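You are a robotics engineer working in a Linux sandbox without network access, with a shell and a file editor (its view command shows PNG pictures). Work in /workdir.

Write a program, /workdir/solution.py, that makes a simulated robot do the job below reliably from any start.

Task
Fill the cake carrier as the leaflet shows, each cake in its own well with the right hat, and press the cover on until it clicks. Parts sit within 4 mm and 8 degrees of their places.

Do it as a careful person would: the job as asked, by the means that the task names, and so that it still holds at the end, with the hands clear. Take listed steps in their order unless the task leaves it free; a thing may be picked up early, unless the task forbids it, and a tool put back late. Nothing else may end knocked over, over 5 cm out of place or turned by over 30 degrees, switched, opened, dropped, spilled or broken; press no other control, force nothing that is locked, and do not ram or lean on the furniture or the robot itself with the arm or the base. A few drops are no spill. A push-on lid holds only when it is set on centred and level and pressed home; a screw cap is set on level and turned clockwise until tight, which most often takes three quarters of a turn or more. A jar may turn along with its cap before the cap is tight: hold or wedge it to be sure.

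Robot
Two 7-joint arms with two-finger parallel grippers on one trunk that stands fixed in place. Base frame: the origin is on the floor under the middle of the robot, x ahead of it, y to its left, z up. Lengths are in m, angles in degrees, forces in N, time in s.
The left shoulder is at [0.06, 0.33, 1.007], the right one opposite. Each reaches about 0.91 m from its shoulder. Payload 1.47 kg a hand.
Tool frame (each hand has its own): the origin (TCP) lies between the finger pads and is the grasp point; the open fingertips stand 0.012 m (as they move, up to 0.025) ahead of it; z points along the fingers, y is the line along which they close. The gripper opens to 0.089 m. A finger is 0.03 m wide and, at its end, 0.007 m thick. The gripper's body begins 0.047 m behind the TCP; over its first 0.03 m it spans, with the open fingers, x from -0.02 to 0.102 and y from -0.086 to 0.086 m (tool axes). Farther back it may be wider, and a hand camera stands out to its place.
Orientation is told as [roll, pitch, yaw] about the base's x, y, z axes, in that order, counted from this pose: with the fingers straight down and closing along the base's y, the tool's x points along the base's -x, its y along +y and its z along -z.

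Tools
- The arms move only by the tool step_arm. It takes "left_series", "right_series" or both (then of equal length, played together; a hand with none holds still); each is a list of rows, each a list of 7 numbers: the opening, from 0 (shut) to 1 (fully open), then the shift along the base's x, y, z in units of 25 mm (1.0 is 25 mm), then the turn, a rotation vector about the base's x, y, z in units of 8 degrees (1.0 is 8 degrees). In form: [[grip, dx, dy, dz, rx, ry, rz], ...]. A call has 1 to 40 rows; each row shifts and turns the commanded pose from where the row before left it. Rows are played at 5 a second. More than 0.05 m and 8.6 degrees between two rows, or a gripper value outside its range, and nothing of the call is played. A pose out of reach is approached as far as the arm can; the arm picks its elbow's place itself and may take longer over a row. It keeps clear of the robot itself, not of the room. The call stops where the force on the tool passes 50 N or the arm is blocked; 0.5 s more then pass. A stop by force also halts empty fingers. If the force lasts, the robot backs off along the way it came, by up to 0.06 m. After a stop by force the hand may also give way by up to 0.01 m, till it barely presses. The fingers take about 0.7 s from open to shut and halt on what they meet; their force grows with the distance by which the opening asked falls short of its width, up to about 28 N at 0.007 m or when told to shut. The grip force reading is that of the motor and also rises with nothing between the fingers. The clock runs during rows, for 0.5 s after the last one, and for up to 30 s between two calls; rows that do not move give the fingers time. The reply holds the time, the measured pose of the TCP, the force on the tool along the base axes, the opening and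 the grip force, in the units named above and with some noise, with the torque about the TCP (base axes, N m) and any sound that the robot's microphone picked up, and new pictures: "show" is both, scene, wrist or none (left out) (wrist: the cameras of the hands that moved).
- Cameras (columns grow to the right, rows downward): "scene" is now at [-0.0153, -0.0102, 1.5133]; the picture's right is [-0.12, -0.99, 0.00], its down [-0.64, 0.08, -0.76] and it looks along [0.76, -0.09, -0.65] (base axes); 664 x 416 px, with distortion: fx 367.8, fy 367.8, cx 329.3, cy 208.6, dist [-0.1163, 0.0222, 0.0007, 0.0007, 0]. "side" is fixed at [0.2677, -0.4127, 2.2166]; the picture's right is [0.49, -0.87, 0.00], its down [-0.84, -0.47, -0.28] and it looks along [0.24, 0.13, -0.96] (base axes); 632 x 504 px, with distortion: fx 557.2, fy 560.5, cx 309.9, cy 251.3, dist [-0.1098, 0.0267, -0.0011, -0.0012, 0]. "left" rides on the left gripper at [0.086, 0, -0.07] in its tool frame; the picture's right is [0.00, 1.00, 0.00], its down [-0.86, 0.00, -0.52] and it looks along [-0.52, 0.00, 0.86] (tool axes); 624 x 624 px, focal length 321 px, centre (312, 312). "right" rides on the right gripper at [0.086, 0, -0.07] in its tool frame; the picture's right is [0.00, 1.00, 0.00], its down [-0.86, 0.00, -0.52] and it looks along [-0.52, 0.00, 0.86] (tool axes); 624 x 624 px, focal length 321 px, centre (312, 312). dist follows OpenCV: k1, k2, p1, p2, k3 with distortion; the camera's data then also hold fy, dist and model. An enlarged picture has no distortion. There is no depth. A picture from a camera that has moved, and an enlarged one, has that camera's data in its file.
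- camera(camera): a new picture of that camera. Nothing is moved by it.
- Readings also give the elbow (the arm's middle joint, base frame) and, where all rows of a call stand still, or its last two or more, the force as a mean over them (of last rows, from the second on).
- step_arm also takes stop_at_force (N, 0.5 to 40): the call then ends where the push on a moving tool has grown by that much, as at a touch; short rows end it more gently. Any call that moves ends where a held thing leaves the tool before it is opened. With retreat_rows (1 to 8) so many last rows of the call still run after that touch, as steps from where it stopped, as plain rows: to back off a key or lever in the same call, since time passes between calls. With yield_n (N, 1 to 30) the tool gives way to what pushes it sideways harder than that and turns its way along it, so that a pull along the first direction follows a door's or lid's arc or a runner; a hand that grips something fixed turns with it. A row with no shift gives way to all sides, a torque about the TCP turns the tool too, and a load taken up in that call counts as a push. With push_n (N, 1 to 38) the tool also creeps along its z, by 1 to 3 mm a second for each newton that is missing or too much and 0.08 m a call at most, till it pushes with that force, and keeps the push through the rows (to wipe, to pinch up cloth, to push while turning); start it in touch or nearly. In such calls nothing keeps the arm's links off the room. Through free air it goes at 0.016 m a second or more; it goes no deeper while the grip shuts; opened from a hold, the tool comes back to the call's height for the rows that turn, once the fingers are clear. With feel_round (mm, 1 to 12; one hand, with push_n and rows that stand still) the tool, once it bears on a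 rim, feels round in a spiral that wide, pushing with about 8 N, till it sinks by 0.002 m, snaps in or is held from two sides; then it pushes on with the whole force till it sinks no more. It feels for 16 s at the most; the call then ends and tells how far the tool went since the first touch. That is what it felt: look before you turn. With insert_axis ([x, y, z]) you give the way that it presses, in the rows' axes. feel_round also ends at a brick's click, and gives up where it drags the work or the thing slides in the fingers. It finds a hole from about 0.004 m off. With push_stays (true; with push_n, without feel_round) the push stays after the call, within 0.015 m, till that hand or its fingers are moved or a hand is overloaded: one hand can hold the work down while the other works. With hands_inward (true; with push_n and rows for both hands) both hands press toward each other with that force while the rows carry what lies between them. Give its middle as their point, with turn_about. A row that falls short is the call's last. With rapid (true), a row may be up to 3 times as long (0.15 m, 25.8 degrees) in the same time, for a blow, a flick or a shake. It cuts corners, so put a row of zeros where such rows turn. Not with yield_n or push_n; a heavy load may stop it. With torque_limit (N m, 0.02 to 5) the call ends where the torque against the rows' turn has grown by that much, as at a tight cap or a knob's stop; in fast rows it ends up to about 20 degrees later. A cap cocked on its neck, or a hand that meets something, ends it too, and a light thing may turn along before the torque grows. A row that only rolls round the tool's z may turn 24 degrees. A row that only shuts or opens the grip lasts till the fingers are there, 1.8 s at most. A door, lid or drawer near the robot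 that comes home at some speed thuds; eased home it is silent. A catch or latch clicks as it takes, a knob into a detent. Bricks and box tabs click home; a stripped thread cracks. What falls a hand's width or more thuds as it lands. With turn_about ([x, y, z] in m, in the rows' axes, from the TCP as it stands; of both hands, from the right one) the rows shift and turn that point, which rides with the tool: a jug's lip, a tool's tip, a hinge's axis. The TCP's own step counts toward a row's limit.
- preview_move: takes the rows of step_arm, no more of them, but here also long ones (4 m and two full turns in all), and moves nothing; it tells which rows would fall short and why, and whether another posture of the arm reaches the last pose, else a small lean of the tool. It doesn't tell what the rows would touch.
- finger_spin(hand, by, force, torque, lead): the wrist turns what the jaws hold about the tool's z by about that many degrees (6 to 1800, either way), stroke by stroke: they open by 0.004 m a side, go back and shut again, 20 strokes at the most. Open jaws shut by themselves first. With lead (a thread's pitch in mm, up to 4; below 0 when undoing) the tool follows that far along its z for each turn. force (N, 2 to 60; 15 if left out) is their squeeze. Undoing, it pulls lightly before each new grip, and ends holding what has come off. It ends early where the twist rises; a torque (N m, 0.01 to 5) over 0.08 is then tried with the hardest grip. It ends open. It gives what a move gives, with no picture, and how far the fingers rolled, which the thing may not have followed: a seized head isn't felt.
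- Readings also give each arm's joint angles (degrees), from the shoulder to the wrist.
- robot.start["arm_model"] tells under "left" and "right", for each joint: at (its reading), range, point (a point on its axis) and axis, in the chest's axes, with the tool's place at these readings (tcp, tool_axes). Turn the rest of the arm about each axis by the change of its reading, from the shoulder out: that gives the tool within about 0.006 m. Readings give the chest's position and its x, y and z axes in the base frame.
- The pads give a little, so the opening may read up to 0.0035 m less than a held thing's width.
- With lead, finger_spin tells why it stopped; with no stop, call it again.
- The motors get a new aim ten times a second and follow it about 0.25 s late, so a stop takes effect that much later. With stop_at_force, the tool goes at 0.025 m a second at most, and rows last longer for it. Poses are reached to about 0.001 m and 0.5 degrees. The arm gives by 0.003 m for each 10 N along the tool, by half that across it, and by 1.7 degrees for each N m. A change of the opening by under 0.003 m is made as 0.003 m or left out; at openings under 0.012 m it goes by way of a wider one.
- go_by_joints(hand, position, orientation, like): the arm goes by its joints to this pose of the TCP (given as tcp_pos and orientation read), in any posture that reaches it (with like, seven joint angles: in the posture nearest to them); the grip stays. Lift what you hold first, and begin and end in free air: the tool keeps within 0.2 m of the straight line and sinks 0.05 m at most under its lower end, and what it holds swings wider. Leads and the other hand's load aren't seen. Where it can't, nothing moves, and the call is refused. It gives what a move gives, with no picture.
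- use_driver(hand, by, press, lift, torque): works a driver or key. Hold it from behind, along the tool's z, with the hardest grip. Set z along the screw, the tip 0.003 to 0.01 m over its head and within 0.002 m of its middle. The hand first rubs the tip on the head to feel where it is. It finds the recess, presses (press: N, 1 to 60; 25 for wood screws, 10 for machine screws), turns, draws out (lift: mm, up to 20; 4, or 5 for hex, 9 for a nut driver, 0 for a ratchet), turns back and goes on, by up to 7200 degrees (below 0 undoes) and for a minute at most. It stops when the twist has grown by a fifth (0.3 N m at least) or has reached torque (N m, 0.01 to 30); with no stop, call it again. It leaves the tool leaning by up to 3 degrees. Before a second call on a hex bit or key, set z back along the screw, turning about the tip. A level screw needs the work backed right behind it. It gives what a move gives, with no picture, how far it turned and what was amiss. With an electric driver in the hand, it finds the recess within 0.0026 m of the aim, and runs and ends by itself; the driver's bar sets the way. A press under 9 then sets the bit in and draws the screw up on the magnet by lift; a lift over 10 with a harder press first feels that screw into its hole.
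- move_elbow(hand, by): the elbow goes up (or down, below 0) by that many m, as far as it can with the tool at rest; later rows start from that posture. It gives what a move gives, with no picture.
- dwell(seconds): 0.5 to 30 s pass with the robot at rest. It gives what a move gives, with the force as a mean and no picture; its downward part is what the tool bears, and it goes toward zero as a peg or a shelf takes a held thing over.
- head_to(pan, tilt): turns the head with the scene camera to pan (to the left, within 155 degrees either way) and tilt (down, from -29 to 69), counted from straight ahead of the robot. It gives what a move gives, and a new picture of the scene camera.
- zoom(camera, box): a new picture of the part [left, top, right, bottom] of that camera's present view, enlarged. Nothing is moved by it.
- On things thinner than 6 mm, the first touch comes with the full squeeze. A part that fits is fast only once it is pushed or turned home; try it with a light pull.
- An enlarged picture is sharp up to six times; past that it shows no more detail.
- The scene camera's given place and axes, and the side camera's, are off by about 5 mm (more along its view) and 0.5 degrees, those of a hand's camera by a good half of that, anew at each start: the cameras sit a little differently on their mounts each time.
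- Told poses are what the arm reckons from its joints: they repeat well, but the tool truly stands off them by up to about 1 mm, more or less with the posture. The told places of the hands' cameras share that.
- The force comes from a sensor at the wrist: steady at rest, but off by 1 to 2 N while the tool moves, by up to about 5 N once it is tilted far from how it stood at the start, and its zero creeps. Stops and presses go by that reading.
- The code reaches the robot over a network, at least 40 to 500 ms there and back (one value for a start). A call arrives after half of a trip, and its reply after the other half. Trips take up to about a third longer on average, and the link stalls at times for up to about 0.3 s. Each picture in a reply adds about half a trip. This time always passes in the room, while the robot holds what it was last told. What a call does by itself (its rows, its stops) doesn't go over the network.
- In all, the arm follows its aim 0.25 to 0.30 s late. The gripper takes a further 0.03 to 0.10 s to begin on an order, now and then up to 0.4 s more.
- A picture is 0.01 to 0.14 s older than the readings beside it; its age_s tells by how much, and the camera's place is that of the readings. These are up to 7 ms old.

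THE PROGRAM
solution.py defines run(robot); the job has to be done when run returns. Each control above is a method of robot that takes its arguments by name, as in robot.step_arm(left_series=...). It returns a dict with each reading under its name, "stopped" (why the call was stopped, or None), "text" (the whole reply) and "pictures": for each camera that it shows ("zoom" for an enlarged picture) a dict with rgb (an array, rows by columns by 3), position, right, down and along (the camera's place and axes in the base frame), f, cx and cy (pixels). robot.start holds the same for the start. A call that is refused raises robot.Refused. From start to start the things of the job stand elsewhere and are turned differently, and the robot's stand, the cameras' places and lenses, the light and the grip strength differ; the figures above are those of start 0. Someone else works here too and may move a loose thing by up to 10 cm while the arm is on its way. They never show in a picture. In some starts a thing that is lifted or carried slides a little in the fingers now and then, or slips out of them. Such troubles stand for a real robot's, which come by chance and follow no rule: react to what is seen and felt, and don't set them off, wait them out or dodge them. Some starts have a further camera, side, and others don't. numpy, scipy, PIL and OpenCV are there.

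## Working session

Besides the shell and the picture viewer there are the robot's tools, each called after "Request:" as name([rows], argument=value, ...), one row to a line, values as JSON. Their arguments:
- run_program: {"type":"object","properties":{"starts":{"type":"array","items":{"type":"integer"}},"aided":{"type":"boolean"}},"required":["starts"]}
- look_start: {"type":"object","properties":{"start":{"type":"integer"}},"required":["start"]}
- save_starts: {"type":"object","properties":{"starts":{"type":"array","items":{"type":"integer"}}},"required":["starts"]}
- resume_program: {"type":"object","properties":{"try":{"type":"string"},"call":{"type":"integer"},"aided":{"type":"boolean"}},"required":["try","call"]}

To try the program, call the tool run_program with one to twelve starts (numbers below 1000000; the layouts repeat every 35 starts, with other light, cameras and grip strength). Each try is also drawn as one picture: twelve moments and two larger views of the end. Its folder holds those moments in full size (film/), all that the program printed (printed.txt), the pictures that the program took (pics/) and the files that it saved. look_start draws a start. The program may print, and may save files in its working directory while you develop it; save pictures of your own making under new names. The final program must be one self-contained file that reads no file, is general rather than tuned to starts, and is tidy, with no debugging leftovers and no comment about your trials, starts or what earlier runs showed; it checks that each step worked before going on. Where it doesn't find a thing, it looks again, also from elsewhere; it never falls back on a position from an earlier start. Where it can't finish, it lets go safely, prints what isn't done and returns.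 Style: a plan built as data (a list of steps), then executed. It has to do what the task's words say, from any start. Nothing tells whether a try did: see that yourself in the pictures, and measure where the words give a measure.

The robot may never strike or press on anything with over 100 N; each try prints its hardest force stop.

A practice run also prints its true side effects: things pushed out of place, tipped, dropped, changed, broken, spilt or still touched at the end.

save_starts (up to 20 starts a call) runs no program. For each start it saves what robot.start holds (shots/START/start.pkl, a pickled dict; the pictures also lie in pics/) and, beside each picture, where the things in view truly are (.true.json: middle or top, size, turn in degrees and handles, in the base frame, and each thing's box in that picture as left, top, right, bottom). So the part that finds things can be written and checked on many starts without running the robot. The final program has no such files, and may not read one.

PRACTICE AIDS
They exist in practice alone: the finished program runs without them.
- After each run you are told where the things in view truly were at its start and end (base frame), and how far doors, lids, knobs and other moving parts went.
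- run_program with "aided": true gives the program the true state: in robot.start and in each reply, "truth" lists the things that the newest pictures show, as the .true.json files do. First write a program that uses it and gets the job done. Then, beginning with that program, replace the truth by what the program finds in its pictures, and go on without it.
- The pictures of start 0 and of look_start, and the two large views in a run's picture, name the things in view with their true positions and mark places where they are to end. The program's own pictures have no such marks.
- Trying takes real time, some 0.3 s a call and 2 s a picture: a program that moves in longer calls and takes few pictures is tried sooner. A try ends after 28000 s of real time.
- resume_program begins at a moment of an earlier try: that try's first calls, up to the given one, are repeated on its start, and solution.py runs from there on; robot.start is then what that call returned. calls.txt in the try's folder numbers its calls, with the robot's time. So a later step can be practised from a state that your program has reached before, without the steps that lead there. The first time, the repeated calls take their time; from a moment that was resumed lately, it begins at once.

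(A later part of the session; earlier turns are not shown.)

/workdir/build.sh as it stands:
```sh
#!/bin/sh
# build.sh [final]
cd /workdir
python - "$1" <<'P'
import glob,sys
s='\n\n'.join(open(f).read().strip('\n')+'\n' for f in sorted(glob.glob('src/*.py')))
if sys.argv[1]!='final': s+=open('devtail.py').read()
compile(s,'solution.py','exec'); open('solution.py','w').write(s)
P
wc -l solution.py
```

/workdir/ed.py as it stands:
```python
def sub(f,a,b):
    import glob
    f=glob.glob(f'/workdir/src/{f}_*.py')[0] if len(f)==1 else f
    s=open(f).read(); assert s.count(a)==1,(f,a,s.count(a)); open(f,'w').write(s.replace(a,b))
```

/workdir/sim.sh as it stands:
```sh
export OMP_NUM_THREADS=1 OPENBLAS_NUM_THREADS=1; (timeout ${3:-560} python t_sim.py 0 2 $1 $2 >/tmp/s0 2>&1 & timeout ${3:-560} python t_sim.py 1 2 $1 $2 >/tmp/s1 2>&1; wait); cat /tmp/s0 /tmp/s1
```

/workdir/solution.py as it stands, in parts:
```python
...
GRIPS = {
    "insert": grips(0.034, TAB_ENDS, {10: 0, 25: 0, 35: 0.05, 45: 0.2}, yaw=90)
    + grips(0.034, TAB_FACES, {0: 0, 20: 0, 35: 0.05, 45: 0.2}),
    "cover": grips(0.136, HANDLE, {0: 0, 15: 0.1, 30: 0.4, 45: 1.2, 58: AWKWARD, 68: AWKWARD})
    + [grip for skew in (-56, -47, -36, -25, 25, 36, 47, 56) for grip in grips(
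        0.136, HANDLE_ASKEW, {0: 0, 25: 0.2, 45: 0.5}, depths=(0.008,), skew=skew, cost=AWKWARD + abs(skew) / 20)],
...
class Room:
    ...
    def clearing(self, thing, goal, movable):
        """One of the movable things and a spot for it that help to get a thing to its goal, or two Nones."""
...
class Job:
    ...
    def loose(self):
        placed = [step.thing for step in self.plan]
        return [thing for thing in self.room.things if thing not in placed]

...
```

```bash
cd /workdir && cat devtail.py && cat lg.sh stats.py ed.py
```

```text
# ======================= DEV instrumentation
import pickle as _pk, time as _tm, traceback as _tb, os as _os
np.set_printoptions(precision=4,suppress=True,linewidth=170)
_LOG=open('log.txt','w',buffering=1); _T={'truth':[],'t':0,'n':0,'v':0}
def log(*a): print(f"[{_T['n']} {_T['t']:.0f}s]",*a,file=_LOG)
_print=print
def print(*a,**k):
    if 'file' in k: return _print(*a,**k)
    _print(f"[{_T['n']} {_T['t']:.0f}s]",*a); log('PRINT',*a)
class _Proxy:
    def __init__(s,r): s._r=r; s.start=r.start; s.Refused=r.Refused
    def __getattr__(s,n):
        f=getattr(s._r,n)
        def g(**k):
            r=f(**k); _T['n']+=1; _T['t']=r.get('time_s',_T['t'])
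            if r.get('truth'):
                _T['truth']=r['truth']; K=_T.setdefault('K',{})
                for t in r['truth']:
                    if t['name'].split()[-1] in('cover','base','block','sheet','leaflet'):
                        if t['name'] in K and norm(np.subtract(K[t['name']],t['centre']))>.006 and not _T.get('last'): log('  MOVED',t['name'],K[t['name']],t['centre'])
                        K[t['name']]=t['centre']
            h=[l for l in r['text'].split('\n') if 'heard' in l]
            if r.get('stopped') or h: log('  !',n,str(r.get('stopped'))[:110],h,[r.get(x+'_contact_force') for x in('left','right')])
            return r
        return g
_NM={'base':'carrier base','insert':'insert','cover':'cover','block':'block','cake':'cake','hat':'hat pick','leaflet':'leaflet','sheet':'sheet'}
_U={'base':.011,'insert':.021,'cover':.071,'block':.012,'cake':.023,'hat':.016,'leaflet':0,'sheet':.002}
def _err(th):
    c=apply(th.pose,[[0,0,_U[th.kind]]])[0]; T=[t for t in _T['truth'] if _NM[th.kind] in t['name'] and th.colour in t['name']]
    s=f"{th} q{th.share:.2f} at {c.round(3)} tilt {tilt(th.pose):.0f}"
    if T:
        t=min(T,key=lambda t:norm(c-t['centre'])); s+=f" err {((c-t['centre'])*1000).round(1)} ttilt {t['tilt']}"
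        if th.shape.turns==2: s+=f" dyaw {(heading(th.pose[:,0])-t['yaw']+45)%90-45:.1f}"
    return s
def _save(view,th,tag):
    _T['v']+=1; im=np.ascontiguousarray(np.clip(view.rgb*(0.6+0.4*view.open[...,None]),0,255).astype(np.uint8))
    for e in th.shape.edges:
        p,_=e.trace(view,th.pose)
        if len(p):
            for u in view.project(apply(th.pose,p)):
                if np.abs(u).max()<2000: cv2.circle(im,(int(u[0]),int(u[1])),1,(255,0,255),-1)
    _os.makedirs('v',exist_ok=True); n=f"v/{_T['n']:04d}_{tag}_{str(th).replace(' ','_')}"
    cv2.imwrite(n+'.jpg',im[:,:,::-1])
    _pk.dump(dict(rgb=np.clip(view.rgb,0,255).astype(np.uint8),pose=view.pose,tool=view.tool,focal=view.focal,centre=view.centre,open=view.open.astype(np.uint8),thing=(th.kind,th.colour,th.pose),truth=_T['truth']),open(n+'.pkl','wb'))
def _wrap(cls,name,after=None,before=None):
    f=getattr(cls,name)
    def g(s,*a,**k):
        if before: before(s,*a,**k)
        r=f(s,*a,**k)
        if after: after(r,s,*a,**k)
        return r
    setattr(cls,name,g)
def _d(p): return f"{p.hand.name} lean {tilt(p.grip.pose@FINGERS_DOWN):.0f} w{p.grip.width} cost {p.cost:.1f} tool-tilt {tilt(p.pose@FINGERS_DOWN):.0f}" if p and p.cost<np.inf else 'NONE'
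def _sees(r,s,th,*views,slack=None):
    if slack is FREE_SLACK: _T['vs']=views; return
    if not r and th not in s.room.things and sys._getframe(3).f_code.co_name=='review' and sys._getframe(3).f_locals['least']: return
    log('  sees',r,_err(th)); _save(views[0],th,'sees' if r else 'MISS')
import sys
def _lc0(s,g): _T['vs']=None; _T['ins']=[]
def _lc(r,s,g):
    log('  closer',g,g.middle.round(3),len(_T['ins']),[_err(t) for t in r])
    for k,v in enumerate(_T['ins']): _save(v,r[0] if r else g,'closer' if len(_T['ins'])==1 else f'stereo{k}')
_wrap(Job,'look_closer',_lc,_lc0)
_wrap(Job,'inspect',lambda r,s,*a,**k:r and _T.setdefault('ins',[]).append(r))
_wrap(Job,'dig_out',None,lambda s,t:(log('DIG OUT',t),_dump(s,'dig')))
_wrap(Job,'sees',_sees)
_wrap(Job,'search',lambda r,s,*a,**k:[log('  found',_err(t)) for t in r])
_wrap(Job,'read_recipe',lambda r,s,*a:log('recipe',r))
_wrap(Job,'survey',None,lambda s:log('SURVEY'))
_wrap(Job,'review',None,lambda s:log('REVIEW'))
_wrap(Job,'let_go',None,lambda s:log('LET GO'))
def _dump(s,tag): _os.makedirs('st',exist_ok=True); _pk.dump(dict(table=s.room.table,things=[(t.kind,t.colour,t.pose) for t in s.room.things],homes={n:h.home for n,h in s.hands.items()},joints={n:h.joints for n,h in s.hands.items()},plan=[(x.kind,x.colour,s.plan.index(x.host) if x.host else None,x.seat,s.room.things.index(x.thing) if x.thing in s.room.things else None) for x in s.plan],start={k:v for k,v in s.robot.start.items()} if tag=='insert' else None),open(f"st/{_T['n']:04d}_{tag}.pkl",'wb'))
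_wrap(Job,'do',None,lambda s,st:(log('DO',st),_dump(s,st.kind)))
_wrap(Room,'transfer',lambda r,s,th,goal:log(f'  transfer {th} {th.middle.round(3)} {r[0]:.1f}',_d(r[1]),'' if r[2] is goal or r[2] is None else f'via {r[2].pose[:3,3].round(3)}'))
_wrap(Hand,'lower',lambda r,s,pose,f:log(f"  lower short {r*1000:.1f} xy {((s.pose-pose)[:2,3]*1000).round(1)} ang {angle(s.pose,pose):.1f} F {s.read('contact_force')} w {s.read('width')}"))
_wrap(Hand,'calibrate',lambda r,s,p:log('  calib',s.name,((s.mount-s.told_mount)[:3,3]*1000).round(1),s.gains))
_wrap(Job,'release',None,lambda s,a:s.load.thing.kind=='cover' and log('  release w',s.load.hand.read('width')))
_wrap(Job,'set_aside',None,lambda s,t:log('SET ASIDE',t))
_wrap(Job,'holding',lambda r,s:(not r) and log('  NOT HOLDING',s.load.hand.read('width'),s.load.hand.read('finger_force')))
_wrap(Job,'hold_down',lambda r,s,b,p:log('  HOLD DOWN',_d(p),p.pose[:3,3],p.hand.read('contact_force'),((p.hand.aim-p.hand.pose)[:3,3]*1000).round(1)))
_wrap(Room,'clearing',lambda r,s,*a:log('  CLEARING',r[0],r[1] and (r[1].pose[:3,3],heading(r[1].pose[:,0]))))
def _go(r,s,q,splits=4):
    if splits==4 and np.abs(s.joints-q).max()>.15: log('  POSTURE OFF',s.name,np.degrees(q).round(),np.degrees(s.joints-q).round())
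_wrap(Hand,'go',_go)
_wrap(Arm,'route',lambda r,s,*a:len(a)>4 and log('  route eased',s.name,len(r),a[4]))
def _cu(r,s,hand,th): _T['view']=r
_wrap(Job,'close_up',_cu)
def _mh0(s): _T['g']=s.load.grip.pose
def _mh(r,s):
    L=s.load; d=inverse(L.grip.pose)@_T['g']; c=lambda g:apply(inverse(g),[[0,0,_U[L.thing.kind]]])[0]
    log('  hold',r,_err(L.thing),'shift',((c(L.grip.pose)-c(_T['g']))*1000).round(1),Rotation.from_matrix(d[:3,:3]).as_rotvec(degrees=True).round(1),'w',L.hand.read('width'),L.hand.read('finger_force')); _save(_T['view'],L.thing,'hold' if r else 'MISShold')
_wrap(Job,'measure_hold',_mh,_mh0)
_find=find
def find(views,part,centre,half,count):
    r=_find(views,part,centre,half,count)
    if half[0]>.1: log('  guesses',part,[(t.middle.round(3).tolist(),round(float(t.share),2)) for t in r])
    return r
_ft=find_table
def find_table(v):
    r=_ft(v); log('table',r[0][:3,3],r[1]); return r
_run=run
def run(robot):
    t=_tm.time()
    try: _run(_Proxy(robot))
    except Exception: _print(_tb.format_exc()[-1500:])
    _print(f"calls {_T['n']} sim {_T['t']:.0f}s real {_tm.time()-t:.0f}s cpu {_tm.process_time():.0f}s mem {__import__('resource').getrusage(0).ru_maxrss//1000}")
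TRIES=int(4)
#!/bin/sh
# lg.sh run a b [grep -v pattern]
awk -F'[][ ]' -v a=$2 -v b=$3 '$2>=a && $2<=b' runs/$1/log.txt | grep -v "guesses\|found \(base\|leaf\|block\|sheet\)\|LET GO\|${4:-sees True cover}" | sed 's/  */ /g; s/\[ /[/g; s/ \]/]/g; s/; the commanded pose[^[]*//; s/ [0-9]*s\]/]/; s/the force on the tool changed by as much as was asked/force/' | cut -c1-${W:-150}
import re,sys,glob,numpy as np
from collections import defaultdict
np.set_printoptions(precision=1,suppress=True,linewidth=170)
R=defaultdict(list); ev=[]
for f in sorted(sum((glob.glob(f'runs/{a}*/log.txt') for a in sys.argv[1:]),[])):
    kind=None; hold=False; L=open(f).read().split('\n')
    for i,l in enumerate(L):
        m=re.search(r'DO .*?(\w+)$',l)
        if m: kind=m[1]
        m=re.search(r'(hold|sees) (True|False) .*?(\w+) q([\d.]+) .*?tilt (\d+)(?: err \[(.*?)\] ttilt (\d+))?',l)
        if m:
            k=f"{m[1]} {m[3]} {'lie' if int(m[5])>40 else 'up'}"
            if m[2]=='True': R[k].append([float(m[4])*100,*(map(float,m[6].split()) if m[6] else [np.nan]*3),int(m[5])-int(m[7]) if m[7] else np.nan])
            else: ev.append((f[5:-8],l[:150]))
        m=re.search(r'lower short (\S+)',l)
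        if m and float(m[1])>2: ev.append((f[5:-8],kind,l[:110]))
        if 'POSTURE' in l or ('!' in l and 'force on the tool changed' not in l and 'snap' not in l): ev.append((f[5:-8],kind,l[:190]))
        if 'snap' in l: R['snap force'].append([float(x) for x in re.findall(r'-?[\d.]+',l[l.rindex('[['):])])
for k,x in sorted(R.items()):
    x=np.array(x); print(k,len(x),'min',np.nanmin(x,0),'med',np.nanmedian(x,0),'max',np.nanmax(x,0))
for e in ev: print(*e)
def sub(f,a,b):
    import glob
    f=glob.glob(f'/workdir/src/{f}_*.py')[0] if len(f)==1 else f
    s=open(f).read(); assert s.count(a)==1,(f,a,s.count(a)); open(f,'w').write(s.replace(a,b))
```

```bash
cd /workdir && cp -r src /tmp/src_036 && python - <<'P'
from ed import sub
sub('e','CAKE = (0.045, 0.043, 0.066, 0.06, 13)','CAKE = (0.042, 0.0395, 0.066, 0.06, 13)')
sub('c','6, 6, 6), 0.115, body,','6, 6, 6), 0.17, body,')
sub('f','''        other, spot = self.room.clearing(thing, goal, [one for one in self.loose() if one is not thing and one.kind in GRIPS])
''','''        movable = [one for one in self.loose() if one is not thing and one.kind in GRIPS]
        other, spot = self.room.clearing(thing, goal, movable)
''')
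sub('f','''SEEN = {"base": 0.35, "insert": 0.35, "cover": 0.41, "block": 0.3, "sheet": 0.2, "leaflet": 0.3, "cake": 0.5, "hat": 0.5}
''','''SEEN = {"base": 0.35, "insert": 0.35, "cover": 0.41, "block": 0.3, "sheet": 0.2, "leaflet": 0.3, "cake": 0.5,
        "hat": 0.5}
''')
P
./build.sh final && awk 'length>120' solution.py; ./build.sh && timeout 500 sh sim.sh 0 1 2>&1 | tail -25
```

```text
1912 solution.py
2020 solution.py
0 0 ok l25 l35 r10 r10 l10 l10 l10 r66 r105> r66 r72 r120> r66 r120> r66 r66 r30 25s
0 2 ok r20 r10 r25 r10 l10 l10 l10 r92> r66 r105> r66 r105> r66 r105> r66 r105> r66 r105> l66 r0 29s
0 5 ok l25 r25 r25 r10 l25 l10 l10 r66 r120> l66 r66 l66 r105> r66 r105> r66 r68!> r30 30s
0 7 ok l10 l10 l10 l10 l10 l10 l10 l120> l66 r66 l92> l66 r105> l66 r66 r105> l66 r30 22s
0 9 ok l35 r25 l35 r10 l10 l10 l10 l92> l66 r66 r66 r120> l66 r66 r105P> r66 r15 20s
0 12 ok l10 l25 l10 l10 l10 l10 l10 r66 r66 r66 l66 r66 r105> r66 r45 28s
0 14 ok l25 l25 r10 l10 l10 l10 l10 r66 r66 r92> r66 r105P> l66 r105> l66 r92> r66 r45 30s
0 1 ok l10 l25 r10 r10 l10 l10 l10 r72 r120> l66 r66 r66 r105> r66 r105> r66 r0 26s
0 3 ok l25 r10 r10 r25 l10 l10 l10 r66 r66 r105> l66 r92P> r66 r92> l66 r66 r15 23s
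0 6 ok r60!> l25 r10 r10 r10 l10 l10 l10 r105> l66 r66 r60 r15 r92> l66 r66 r66 r15 29s
0 8 ok l25 r10 r25 r10 l10 l10 l10 r105> r66 r105> r66 r66 r66 l105> l66 r92> r66 r30 36s
0 11 ok l25> l20 r25 l35 r10 l10 l10 l10 r66 r66 l92> l66 r105P> r66 r105> l66 r66 r25!> r15 29s
0 13 ok r35 r10 r10 r10 l10 l10 l10 r120> l66 r66 r66 r66 r105> r66 r92P> r66 r0 27s
0 18 ok l10 l10 r10 l10 l10 l10 r25 r66 r66 r66 l66 r105> l66 r105> r66 r0 28s
```

Request:
run_program(starts=[2,3,6,7,12,18,10,15], aided=true)

```text
start 2: the program ran to its end; ended at 1070 s after 530 calls; force stops 0; side effects: none; picture: runs/037_start2/film.png
truly, at the start (base frame, m): teal carrier base middle [0.582, -0.187, 0.751], turned -9.0 degrees; white six well insert middle [0.69, 0.099, 0.761], turned -93.0 degrees; lemon bite cake middle [0.537, 0.111, 0.767], turned -95.0 degrees; blue hat pick middle [0.455, -0.67, 0.75], turned 116.0 degrees; red velvet bite cake middle [0.524, 0.329, 0.763], turned -114.0 degrees; green hat pick middle [0.387, -0.433, 0.751], turned 108.0 degrees; chocolate bite cake middle [0.74, 0.267, 0.763], turned -161.0 degrees; pink hat pick middle [0.41, -0.331, 0.751], turned -171.0 degrees; chocolate bite cake middle [0.546, -0.013, 0.767], turned 3.0 degrees; pink hat pick middle [0.497, -0.357, 0.751], turned 175.0 degrees; red velvet bite cake middle [0.421, 0.045, 0.767], turned 15.0 degrees; green hat pick middle [0.77, -0.351, 0.75], turned -128.0 degrees; lemon bite cake middle [0.455, 0.117, 0.767], turned -95.0 degrees; blue hat pick middle [0.501, -0.562, 0.75], turned 81.0 degrees; clear carrier cover middle [0.675, -0.528, 0.811], turned -42.0 degrees; pick block middle [0.439, -0.464, 0.752], turned -95.0 degrees
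truly, at the end (base frame, m): teal carrier base middle [0.584, -0.185, 0.751], turned -9.0 degrees; white six well insert middle [0.583, -0.184, 0.765], turned 171.0 degrees; lemon bite cake middle [0.664, -0.156, 0.767], turned -139.0 degrees; blue hat pick middle [0.663, -0.155, 0.806], turned 170.0 degrees; red velvet bite cake middle [0.59, -0.144, 0.767], turned 140.0 degrees; green hat pick middle [0.576, -0.224, 0.806], turned 168.0 degrees; chocolate bite cake middle [0.514, -0.132, 0.767], turned 144.0 degrees; pink hat pick middle [0.514, -0.132, 0.806], turned -121.0 degrees; chocolate bite cake middle [0.652, -0.234, 0.767], turned -64.0 degrees; pink hat pick middle [0.652, -0.234, 0.806], turned -155.0 degrees; red velvet bite cake middle [0.576, -0.224, 0.767], turned 49.0 degrees; green hat pick middle [0.59, -0.144, 0.806], turned -62.0 degrees; lemon bite cake middle [0.502, -0.212, 0.767], turned -103.0 degrees; blue hat pick middle [0.502, -0.212, 0.806], turned 117.0 degrees; clear carrier cover middle [0.584, -0.185, 0.815], turned -9.0 degrees; pick block middle [0.439, -0.464, 0.752], turned -95.0 degrees
[529 1070s] The carrier is filled and its cover has clicked home.
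calls 529 sim 1070s real 1166s cpu 58s mem 300

start 3: the program ran to its end; ended at 947 s after 522 calls; force stops 0; side effects: none; picture: runs/037_start3/film.png
truly, at the start (base frame, m): teal carrier base middle [0.698, -0.08, 0.751], turned 71.0 degrees; white six well insert middle [0.732, 0.239, 0.761], turned -99.0 degrees; lemon bite cake middle [0.572, 0.227, 0.767], turned -91.0 degrees; blue hat pick middle [0.599, -0.582, 0.75], turned -108.0 degrees; red velvet bite cake middle [0.463, 0.372, 0.766], turned -134.0 degrees; green hat pick middle [0.458, -0.435, 0.751], turned -6.0 degrees; chocolate bite cake middle [0.59, 0.437, 0.763], turned 161.0 degrees; pink hat pick middle [0.462, -0.566, 0.75], turned 41.0 degrees; chocolate bite cake middle [0.57, 0.139, 0.767], turned -91.0 degrees; pink hat pick middle [0.419, -0.393, 0.75], turned 80.0 degrees; red velvet bite cake middle [0.462, 0.158, 0.767], turned -174.0 degrees; green hat pick middle [0.498, -0.209, 0.759], turned -179.0 degrees; lemon bite cake middle [0.442, 0.231, 0.765], turned 166.0 degrees; blue hat pick middle [0.745, -0.545, 0.75], turned -81.0 degrees; clear carrier cover middle [0.732, -0.384, 0.811], turned -178.0 degrees; pick block middle [0.507, -0.367, 0.752], turned -91.0 degrees
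truly, at the end (base frame, m): teal carrier base middle [0.7, -0.08, 0.751], turned 70.0 degrees; white six well insert middle [0.701, -0.08, 0.765], turned -110.0 degrees; lemon bite cake middle [0.713, -0.165, 0.767], turned -126.0 degrees; blue hat pick middle [0.714, -0.165, 0.806], turned -85.0 degrees; red velvet bite cake middle [0.664, -0.066, 0.767], turned 178.0 degrees; green hat pick middle [0.664, -0.067, 0.806], turned 156.0 degrees; chocolate bite cake middle [0.638, -0.138, 0.767], turned 97.0 degrees; pink hat pick middle [0.638, -0.139, 0.806], turned -85.0 degrees; chocolate bite cake middle [0.765, -0.021, 0.767], turned -69.0 degrees; pink hat pick middle [0.765, -0.021, 0.806], turned -12.0 degrees; red velvet bite cake middle [0.739, -0.094, 0.767], turned 112.0 degrees; green hat pick middle [0.74, -0.094, 0.806], turned -94.0 degrees; lemon bite cake middle [0.689, 0.005, 0.767], turned -180.0 degrees; blue hat pick middle [0.689, 0.004, 0.806], turned -132.0 degrees; clear carrier cover middle [0.7, -0.08, 0.815], turned -110.0 degrees; pick block middle [0.507, -0.367, 0.752], turned -91.0 degrees
[133 241s] the grip on the chocolate cake missed
[521 946s] The carrier is filled and its cover has clicked home.
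calls 521 sim 946s real 1062s cpu 65s mem 309

start 6: the program ran to its end; ended at 1154 s after 594 calls; force stops 0; side effects: none; picture: runs/037_start6/film.png
truly, at the start (base frame, m): teal carrier base middle [0.625, -0.177, 0.751], turned -95.0 degrees; white six well insert middle [0.737, 0.141, 0.761], turned -93.0 degrees; lemon bite cake middle [0.604, 0.128, 0.767], turned -95.0 degrees; blue hat pick middle [0.509, -0.379, 0.78], turned -171.0 degrees; red velvet bite cake middle [0.504, 0.212, 0.767], turned -120.0 degrees; green hat pick middle [0.445, -0.615, 0.757], turned 158.0 degrees; chocolate bite cake middle [0.611, 0.215, 0.767], turned -95.0 degrees; pink hat pick middle [0.639, -0.701, 0.75], turned 155.0 degrees; chocolate bite cake middle [0.596, 0.04, 0.767], turned -95.0 degrees; pink hat pick middle [0.717, -0.277, 0.758], turned 107.0 degrees; red velvet bite cake middle [0.487, -0.035, 0.763], turned 102.0 degrees; green hat pick middle [0.418, -0.421, 0.751], turned -44.0 degrees; lemon bite cake middle [0.522, 0.135, 0.767], turned -95.0 degrees; blue hat pick middle [0.786, -0.38, 0.751], turned 60.0 degrees; clear carrier cover middle [0.647, -0.471, 0.811], turned -97.0 degrees; pick block middle [0.491, -0.451, 0.752], turned -101.0 degrees
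truly, at the end (base frame, m): teal carrier base middle [0.629, -0.178, 0.751], turned -94.0 degrees; white six well insert middle [0.629, -0.177, 0.765], turned -94.0 degrees; lemon bite cake middle [0.664, -0.256, 0.767], turned 156.0 degrees; blue hat pick middle [0.664, -0.256, 0.806], turned -128.0 degrees; red velvet bite cake middle [0.59, -0.174, 0.767], turned -94.0 degrees; green hat pick middle [0.67, -0.181, 0.806], turned 53.0 degrees; chocolate bite cake middle [0.675, -0.104, 0.767], turned -134.0 degrees; pink hat pick middle [0.675, -0.104, 0.806], turned -56.0 degrees; chocolate bite cake middle [0.585, -0.25, 0.767], turned -173.0 degrees; pink hat pick middle [0.585, -0.25, 0.806], turned -95.0 degrees; red velvet bite cake middle [0.669, -0.181, 0.767], turned 64.0 degrees; green hat pick middle [0.59, -0.174, 0.806], turned 10.0 degrees; lemon bite cake middle [0.596, -0.098, 0.767], turned -58.0 degrees; blue hat pick middle [0.596, -0.098, 0.806], turned -125.0 degrees; clear carrier cover middle [0.629, -0.178, 0.815], turned 86.0 degrees; pick block middle [0.492, -0.45, 0.752], turned -102.0 degrees
[593 1154s] The carrier is filled and its cover has clicked home.
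calls 593 sim 1154s real 1315s cpu 58s mem 339

start 7: the program ran to its end; ended at 1028 s after 464 calls; force stops 0; side effects: none; picture: runs/037_start7/film.png
truly, at the start (base frame, m): teal carrier base middle [0.673, 0.038, 0.751], turned 25.0 degrees; white six well insert middle [0.744, 0.359, 0.761], turned -87.0 degrees; lemon bite cake middle [0.585, 0.352, 0.767], turned -78.0 degrees; blue hat pick middle [0.693, -0.17, 0.75], turned -174.0 degrees; red velvet bite cake middle [0.486, 0.421, 0.767], turned -78.0 degrees; green hat pick middle [0.661, -0.371, 0.75], turned 147.0 degrees; chocolate bite cake middle [0.599, 0.524, 0.763], turned 141.0 degrees; pink hat pick middle [0.53, -0.369, 0.751], turned 162.0 degrees; chocolate bite cake middle [0.577, 0.275, 0.767], turned -157.0 degrees; pink hat pick middle [0.591, -0.457, 0.75], turned 61.0 degrees; red velvet bite cake middle [0.507, 0.228, 0.767], turned 30.0 degrees; green hat pick middle [0.537, -0.153, 0.751], turned -22.0 degrees; lemon bite cake middle [0.505, 0.335, 0.767], turned -78.0 degrees; blue hat pick middle [0.676, -0.3, 0.751], turned -153.0 degrees; clear carrier cover middle [0.854, -0.273, 0.811], turned -8.0 degrees; pick block middle [0.604, -0.273, 0.752], turned -84.0 degrees
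truly, at the end (base frame, m): teal carrier base middle [0.676, 0.04, 0.751], turned 25.0 degrees; white six well insert middle [0.677, 0.039, 0.765], turned -155.0 degrees; lemon bite cake middle [0.627, -0.03, 0.767], turned -137.0 degrees; blue hat pick middle [0.627, -0.03, 0.806], turned -45.0 degrees; red velvet bite cake middle [0.696, 0.003, 0.767], turned -146.0 degrees; green hat pick middle [0.696, 0.003, 0.806], turned -74.0 degrees; chocolate bite cake middle [0.764, 0.035, 0.767], turned 106.0 degrees; pink hat pick middle [0.764, 0.035, 0.806], turned -36.0 degrees; chocolate bite cake middle [0.592, 0.043, 0.767], turned -160.0 degrees; pink hat pick middle [0.592, 0.043, 0.806], turned 23.0 degrees; red velvet bite cake middle [0.662, 0.075, 0.767], turned -27.0 degrees; green hat pick middle [0.662, 0.075, 0.806], turned -106.0 degrees; lemon bite cake middle [0.73, 0.108, 0.767], turned -113.0 degrees; blue hat pick middle [0.731, 0.108, 0.806], turned -95.0 degrees; clear carrier cover middle [0.676, 0.04, 0.815], turned 25.0 degrees; pick block middle [0.604, -0.273, 0.752], turned -84.0 degrees
[464 1027s] The carrier is filled and its cover has clicked home.
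calls 464 sim 1027s real 1100s cpu 50s mem 297

start 12: the program ran to its end; ended at 692 s after 400 calls; force stops 0; side effects: none; picture: runs/037_start12/film.png
truly, at the start (base frame, m): teal carrier base middle [0.689, 0.001, 0.751], turned -83.0 degrees; white six well insert middle [0.762, 0.345, 0.761], turned -91.0 degrees; lemon bite cake middle [0.6, 0.287, 0.767], turned -83.0 degrees; blue hat pick middle [0.524, 0.085, 0.751], turned -2.0 degrees; red velvet bite cake middle [0.484, 0.355, 0.767], turned -11.0 degrees; green hat pick middle [0.519, -0.173, 0.75], turned -169.0 degrees; chocolate bite cake middle [0.601, 0.418, 0.767], turned 16.0 degrees; pink hat pick middle [0.571, -0.129, 0.751], turned -101.0 degrees; chocolate bite cake middle [0.631, 0.183, 0.767], turned -107.0 degrees; pink hat pick middle [0.496, -0.008, 0.75], turned 63.0 degrees; red velvet bite cake middle [0.508, 0.181, 0.767], turned -15.0 degrees; green hat pick middle [0.885, 0.083, 0.75], turned -69.0 degrees; lemon bite cake middle [0.475, 0.261, 0.765], turned -5.0 degrees; blue hat pick middle [0.829, -0.128, 0.75], turned 119.0 degrees; clear carrier cover middle [0.822, -0.358, 0.811], turned 116.0 degrees; small baking sheet middle [0.559, 0.282, 0.742], turned -83.0 degrees
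truly, at the end (base frame, m): teal carrier base middle [0.69, 0.0, 0.751], turned -83.0 degrees; white six well insert middle [0.691, -0.001, 0.765], turned -83.0 degrees; lemon bite cake middle [0.741, -0.073, 0.767], turned -112.0 degrees; blue hat pick middle [0.644, 0.068, 0.806], turned -105.0 degrees; red velvet bite cake middle [0.652, -0.006, 0.767], turned -13.0 degrees; green hat pick middle [0.732, 0.003, 0.806], turned -170.0 degrees; chocolate bite cake middle [0.661, -0.082, 0.767], turned -28.0 degrees; pink hat pick middle [0.571, -0.129, 0.751], turned -101.0 degrees; chocolate bite cake middle [0.722, 0.078, 0.767], turned -123.0 degrees; pink hat pick middle [0.722, 0.079, 0.806], turned -76.0 degrees; red velvet bite cake middle [0.732, 0.003, 0.767], turned -6.0 degrees; green hat pick middle [0.823, 0.006, 0.751], turned 133.0 degrees; lemon bite cake middle [0.643, 0.069, 0.767], turned -42.0 degrees; blue hat pick middle [0.741, -0.072, 0.806], turned -76.0 degrees; clear carrier cover middle [0.822, -0.358, 0.811], turned 116.0 degrees; pick block middle [0.616, -0.31, 0.752], turned -83.0 degrees
[316 545s] the left arm stopped (left hand): the held thing left the tool; the commanded pose is now the measured one
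[342 587s] there is no way to take the green hat
[361 618s] there is no way to take the green hat
[380 653s] there is no way to take the green hat
[399 688s] there is no way to take the green hat
[400 692s] Not in place: green hat, pink hat, cover
calls 400 sim 692s real 804s cpu 84s mem 298

start 18: the program ran to its end; ended at 896 s after 444 calls; force stops 0; side effects: none; picture: runs/037_start18/film.png
truly, at the start (base frame, m): teal carrier base middle [0.529, 0.039, 0.751], turned -84.0 degrees; white six well insert middle [0.553, 0.309, 0.761], turned 87.0 degrees; lemon bite cake middle [0.404, 0.35, 0.767], turned -87.0 degrees; blue hat pick middle [0.518, -0.452, 0.75], turned -173.0 degrees; red velvet bite cake middle [0.307, 0.472, 0.767], turned 122.0 degrees; green hat pick middle [0.495, -0.254, 0.752], turned -63.0 degrees; chocolate bite cake middle [0.4, 0.482, 0.767], turned 86.0 degrees; pink hat pick middle [0.497, -0.219, 0.75], turned -128.0 degrees; chocolate bite cake middle [0.408, 0.262, 0.767], turned -87.0 degrees; pink hat pick middle [0.312, 0.059, 0.751], turned 60.0 degrees; red velvet bite cake middle [0.308, 0.195, 0.765], turned -113.0 degrees; green hat pick middle [0.339, -0.421, 0.758], turned -10.0 degrees; lemon bite cake middle [0.322, 0.346, 0.767], turned -87.0 degrees; blue hat pick middle [0.408, -0.147, 0.751], turned 86.0 degrees; clear carrier cover middle [0.649, -0.239, 0.811], turned -9.0 degrees; small baking sheet middle [0.363, 0.348, 0.742], turned -87.0 degrees
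truly, at the end (base frame, m): teal carrier base middle [0.531, 0.04, 0.751], turned -84.0 degrees; white six well insert middle [0.531, 0.04, 0.765], turned 97.0 degrees; lemon bite cake middle [0.58, -0.031, 0.767], turned -113.0 degrees; blue hat pick middle [0.483, 0.112, 0.806], turned -53.0 degrees; red velvet bite cake middle [0.492, 0.035, 0.767], turned 99.0 degrees; green hat pick middle [0.493, 0.035, 0.806], turned -26.0 degrees; chocolate bite cake middle [0.499, -0.039, 0.767], turned 51.0 degrees; pink hat pick middle [0.5, -0.039, 0.806], turned -67.0 degrees; chocolate bite cake middle [0.562, 0.121, 0.767], turned -126.0 degrees; pink hat pick middle [0.563, 0.121, 0.806], turned -44.0 degrees; red velvet bite cake middle [0.571, 0.045, 0.767], turned -62.0 degrees; green hat pick middle [0.572, 0.045, 0.806], turned -48.0 degrees; lemon bite cake middle [0.482, 0.112, 0.767], turned -119.0 degrees; blue hat pick middle [0.58, -0.031, 0.806], turned -122.0 degrees; clear carrier cover middle [0.531, 0.04, 0.815], turned 96.0 degrees; small baking sheet middle [0.363, 0.348, 0.742], turned -87.0 degrees
[440 896s] The carrier is filled and its cover has clicked home.
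calls 440 sim 896s real 995s cpu 49s mem 314

start 10: the program ran to its end; ended at 875 s after 479 calls; force stops 0; side effects: none; picture: runs/037_start10/film.png
truly, at the start (base frame, m): teal carrier base middle [0.609, -0.043, 0.751], turned -93.0 degrees; white six well insert middle [0.709, 0.313, 0.761], turned 92.0 degrees; lemon bite cake middle [0.543, 0.302, 0.767], turned -93.0 degrees; blue hat pick middle [0.55, -0.535, 0.75], turned 74.0 degrees; red velvet bite cake middle [0.419, 0.427, 0.765], turned -68.0 degrees; green hat pick middle [0.6, -0.467, 0.75], turned -98.0 degrees; chocolate bite cake middle [0.548, 0.39, 0.767], turned -93.0 degrees; pink hat pick middle [0.459, 0.033, 0.751], turned 155.0 degrees; chocolate bite cake middle [0.538, 0.215, 0.767], turned -93.0 degrees; pink hat pick middle [0.49, 0.015, 0.751], turned 160.0 degrees; red velvet bite cake middle [0.453, 0.152, 0.765], turned 15.0 degrees; green hat pick middle [0.762, -0.129, 0.751], turned 24.0 degrees; lemon bite cake middle [0.461, 0.307, 0.767], turned -93.0 degrees; blue hat pick middle [0.474, -0.06, 0.75], turned -61.0 degrees; clear carrier cover middle [0.743, -0.351, 0.811], turned -174.0 degrees; small baking sheet middle [0.502, 0.305, 0.742], turned -93.0 degrees
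truly, at the end (base frame, m): teal carrier base middle [0.611, -0.04, 0.751], turned -93.0 degrees; white six well insert middle [0.611, -0.04, 0.765], turned 86.0 degrees; lemon bite cake middle [0.646, -0.119, 0.767], turned -142.0 degrees; blue hat pick middle [0.576, 0.037, 0.806], turned 25.0 degrees; red velvet bite cake middle [0.571, -0.039, 0.767], turned -83.0 degrees; green hat pick middle [0.572, -0.039, 0.806], turned -35.0 degrees; chocolate bite cake middle [0.566, -0.115, 0.767], turned -130.0 degrees; pink hat pick middle [0.655, 0.033, 0.806], turned -132.0 degrees; chocolate bite cake middle [0.655, 0.033, 0.767], turned -132.0 degrees; pink hat pick middle [0.566, -0.115, 0.806], turned 43.0 degrees; red velvet bite cake middle [0.651, -0.043, 0.767], turned 31.0 degrees; green hat pick middle [0.651, -0.043, 0.806], turned -22.0 degrees; lemon bite cake middle [0.576, 0.038, 0.767], turned -61.0 degrees; blue hat pick middle [0.646, -0.119, 0.806], turned 13.0 degrees; clear carrier cover middle [0.611, -0.04, 0.815], turned -93.0 degrees; pick block middle [0.534, -0.344, 0.752], turned -93.0 degrees
[479 875s] The carrier is filled and its cover has clicked home.
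calls 479 sim 875s real 1022s cpu 62s mem 309

start 15: the program ran to its end; ended at 1012 s after 546 calls; force stops 0; side effects: none; picture: runs/037_start15/film.png
truly, at the start (base frame, m): teal carrier base middle [0.652, -0.135, 0.751], turned -91.0 degrees; white six well insert middle [0.772, 0.172, 0.761], turned -88.0 degrees; lemon bite cake middle [0.629, 0.164, 0.767], turned -91.0 degrees; blue hat pick middle [0.755, -0.185, 0.757], turned 105.0 degrees; red velvet bite cake middle [0.529, 0.265, 0.767], turned 152.0 degrees; green hat pick middle [0.493, -0.542, 0.751], turned 2.0 degrees; chocolate bite cake middle [0.614, 0.254, 0.767], turned 0.0 degrees; pink hat pick middle [0.705, -0.311, 0.751], turned 81.0 degrees; chocolate bite cake middle [0.627, 0.076, 0.767], turned -91.0 degrees; pink hat pick middle [0.464, -0.477, 0.75], turned 6.0 degrees; red velvet bite cake middle [0.528, 0.064, 0.767], turned 48.0 degrees; green hat pick middle [0.618, -0.641, 0.751], turned -49.0 degrees; lemon bite cake middle [0.521, 0.162, 0.767], turned -179.0 degrees; blue hat pick middle [0.515, -0.096, 0.75], turned -18.0 degrees; clear carrier cover middle [0.774, -0.529, 0.811], turned -37.0 degrees; small baking sheet middle [0.588, 0.165, 0.742], turned -91.0 degrees
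truly, at the end (base frame, m): teal carrier base middle [0.654, -0.136, 0.751], turned -91.0 degrees; white six well insert middle [0.654, -0.136, 0.765], turned -91.0 degrees; lemon bite cake middle [0.693, -0.214, 0.767], turned -112.0 degrees; blue hat pick middle [0.614, -0.061, 0.806], turned -74.0 degrees; red velvet bite cake middle [0.614, -0.137, 0.767], turned 157.0 degrees; green hat pick middle [0.615, -0.137, 0.806], turned -54.0 degrees; chocolate bite cake middle [0.695, -0.062, 0.767], turned -47.0 degrees; pink hat pick middle [0.612, -0.213, 0.806], turned -56.0 degrees; chocolate bite cake middle [0.613, -0.213, 0.767], turned -147.0 degrees; pink hat pick middle [0.695, -0.061, 0.806], turned -83.0 degrees; red velvet bite cake middle [0.694, -0.138, 0.767], turned 5.0 degrees; green hat pick middle [0.694, -0.138, 0.806], turned -25.0 degrees; lemon bite cake middle [0.615, -0.061, 0.767], turned -147.0 degrees; blue hat pick middle [0.693, -0.214, 0.806], turned -89.0 degrees; clear carrier cover middle [0.654, -0.136, 0.815], turned 89.0 degrees; pick block middle [0.55, -0.443, 0.752], turned -92.0 degrees
[93 180s] the cover is not where it was
[543 1012s] The carrier is filled and its cover has clicked home.
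calls 543 sim 1012s real 1133s cpu 81s mem 331
```

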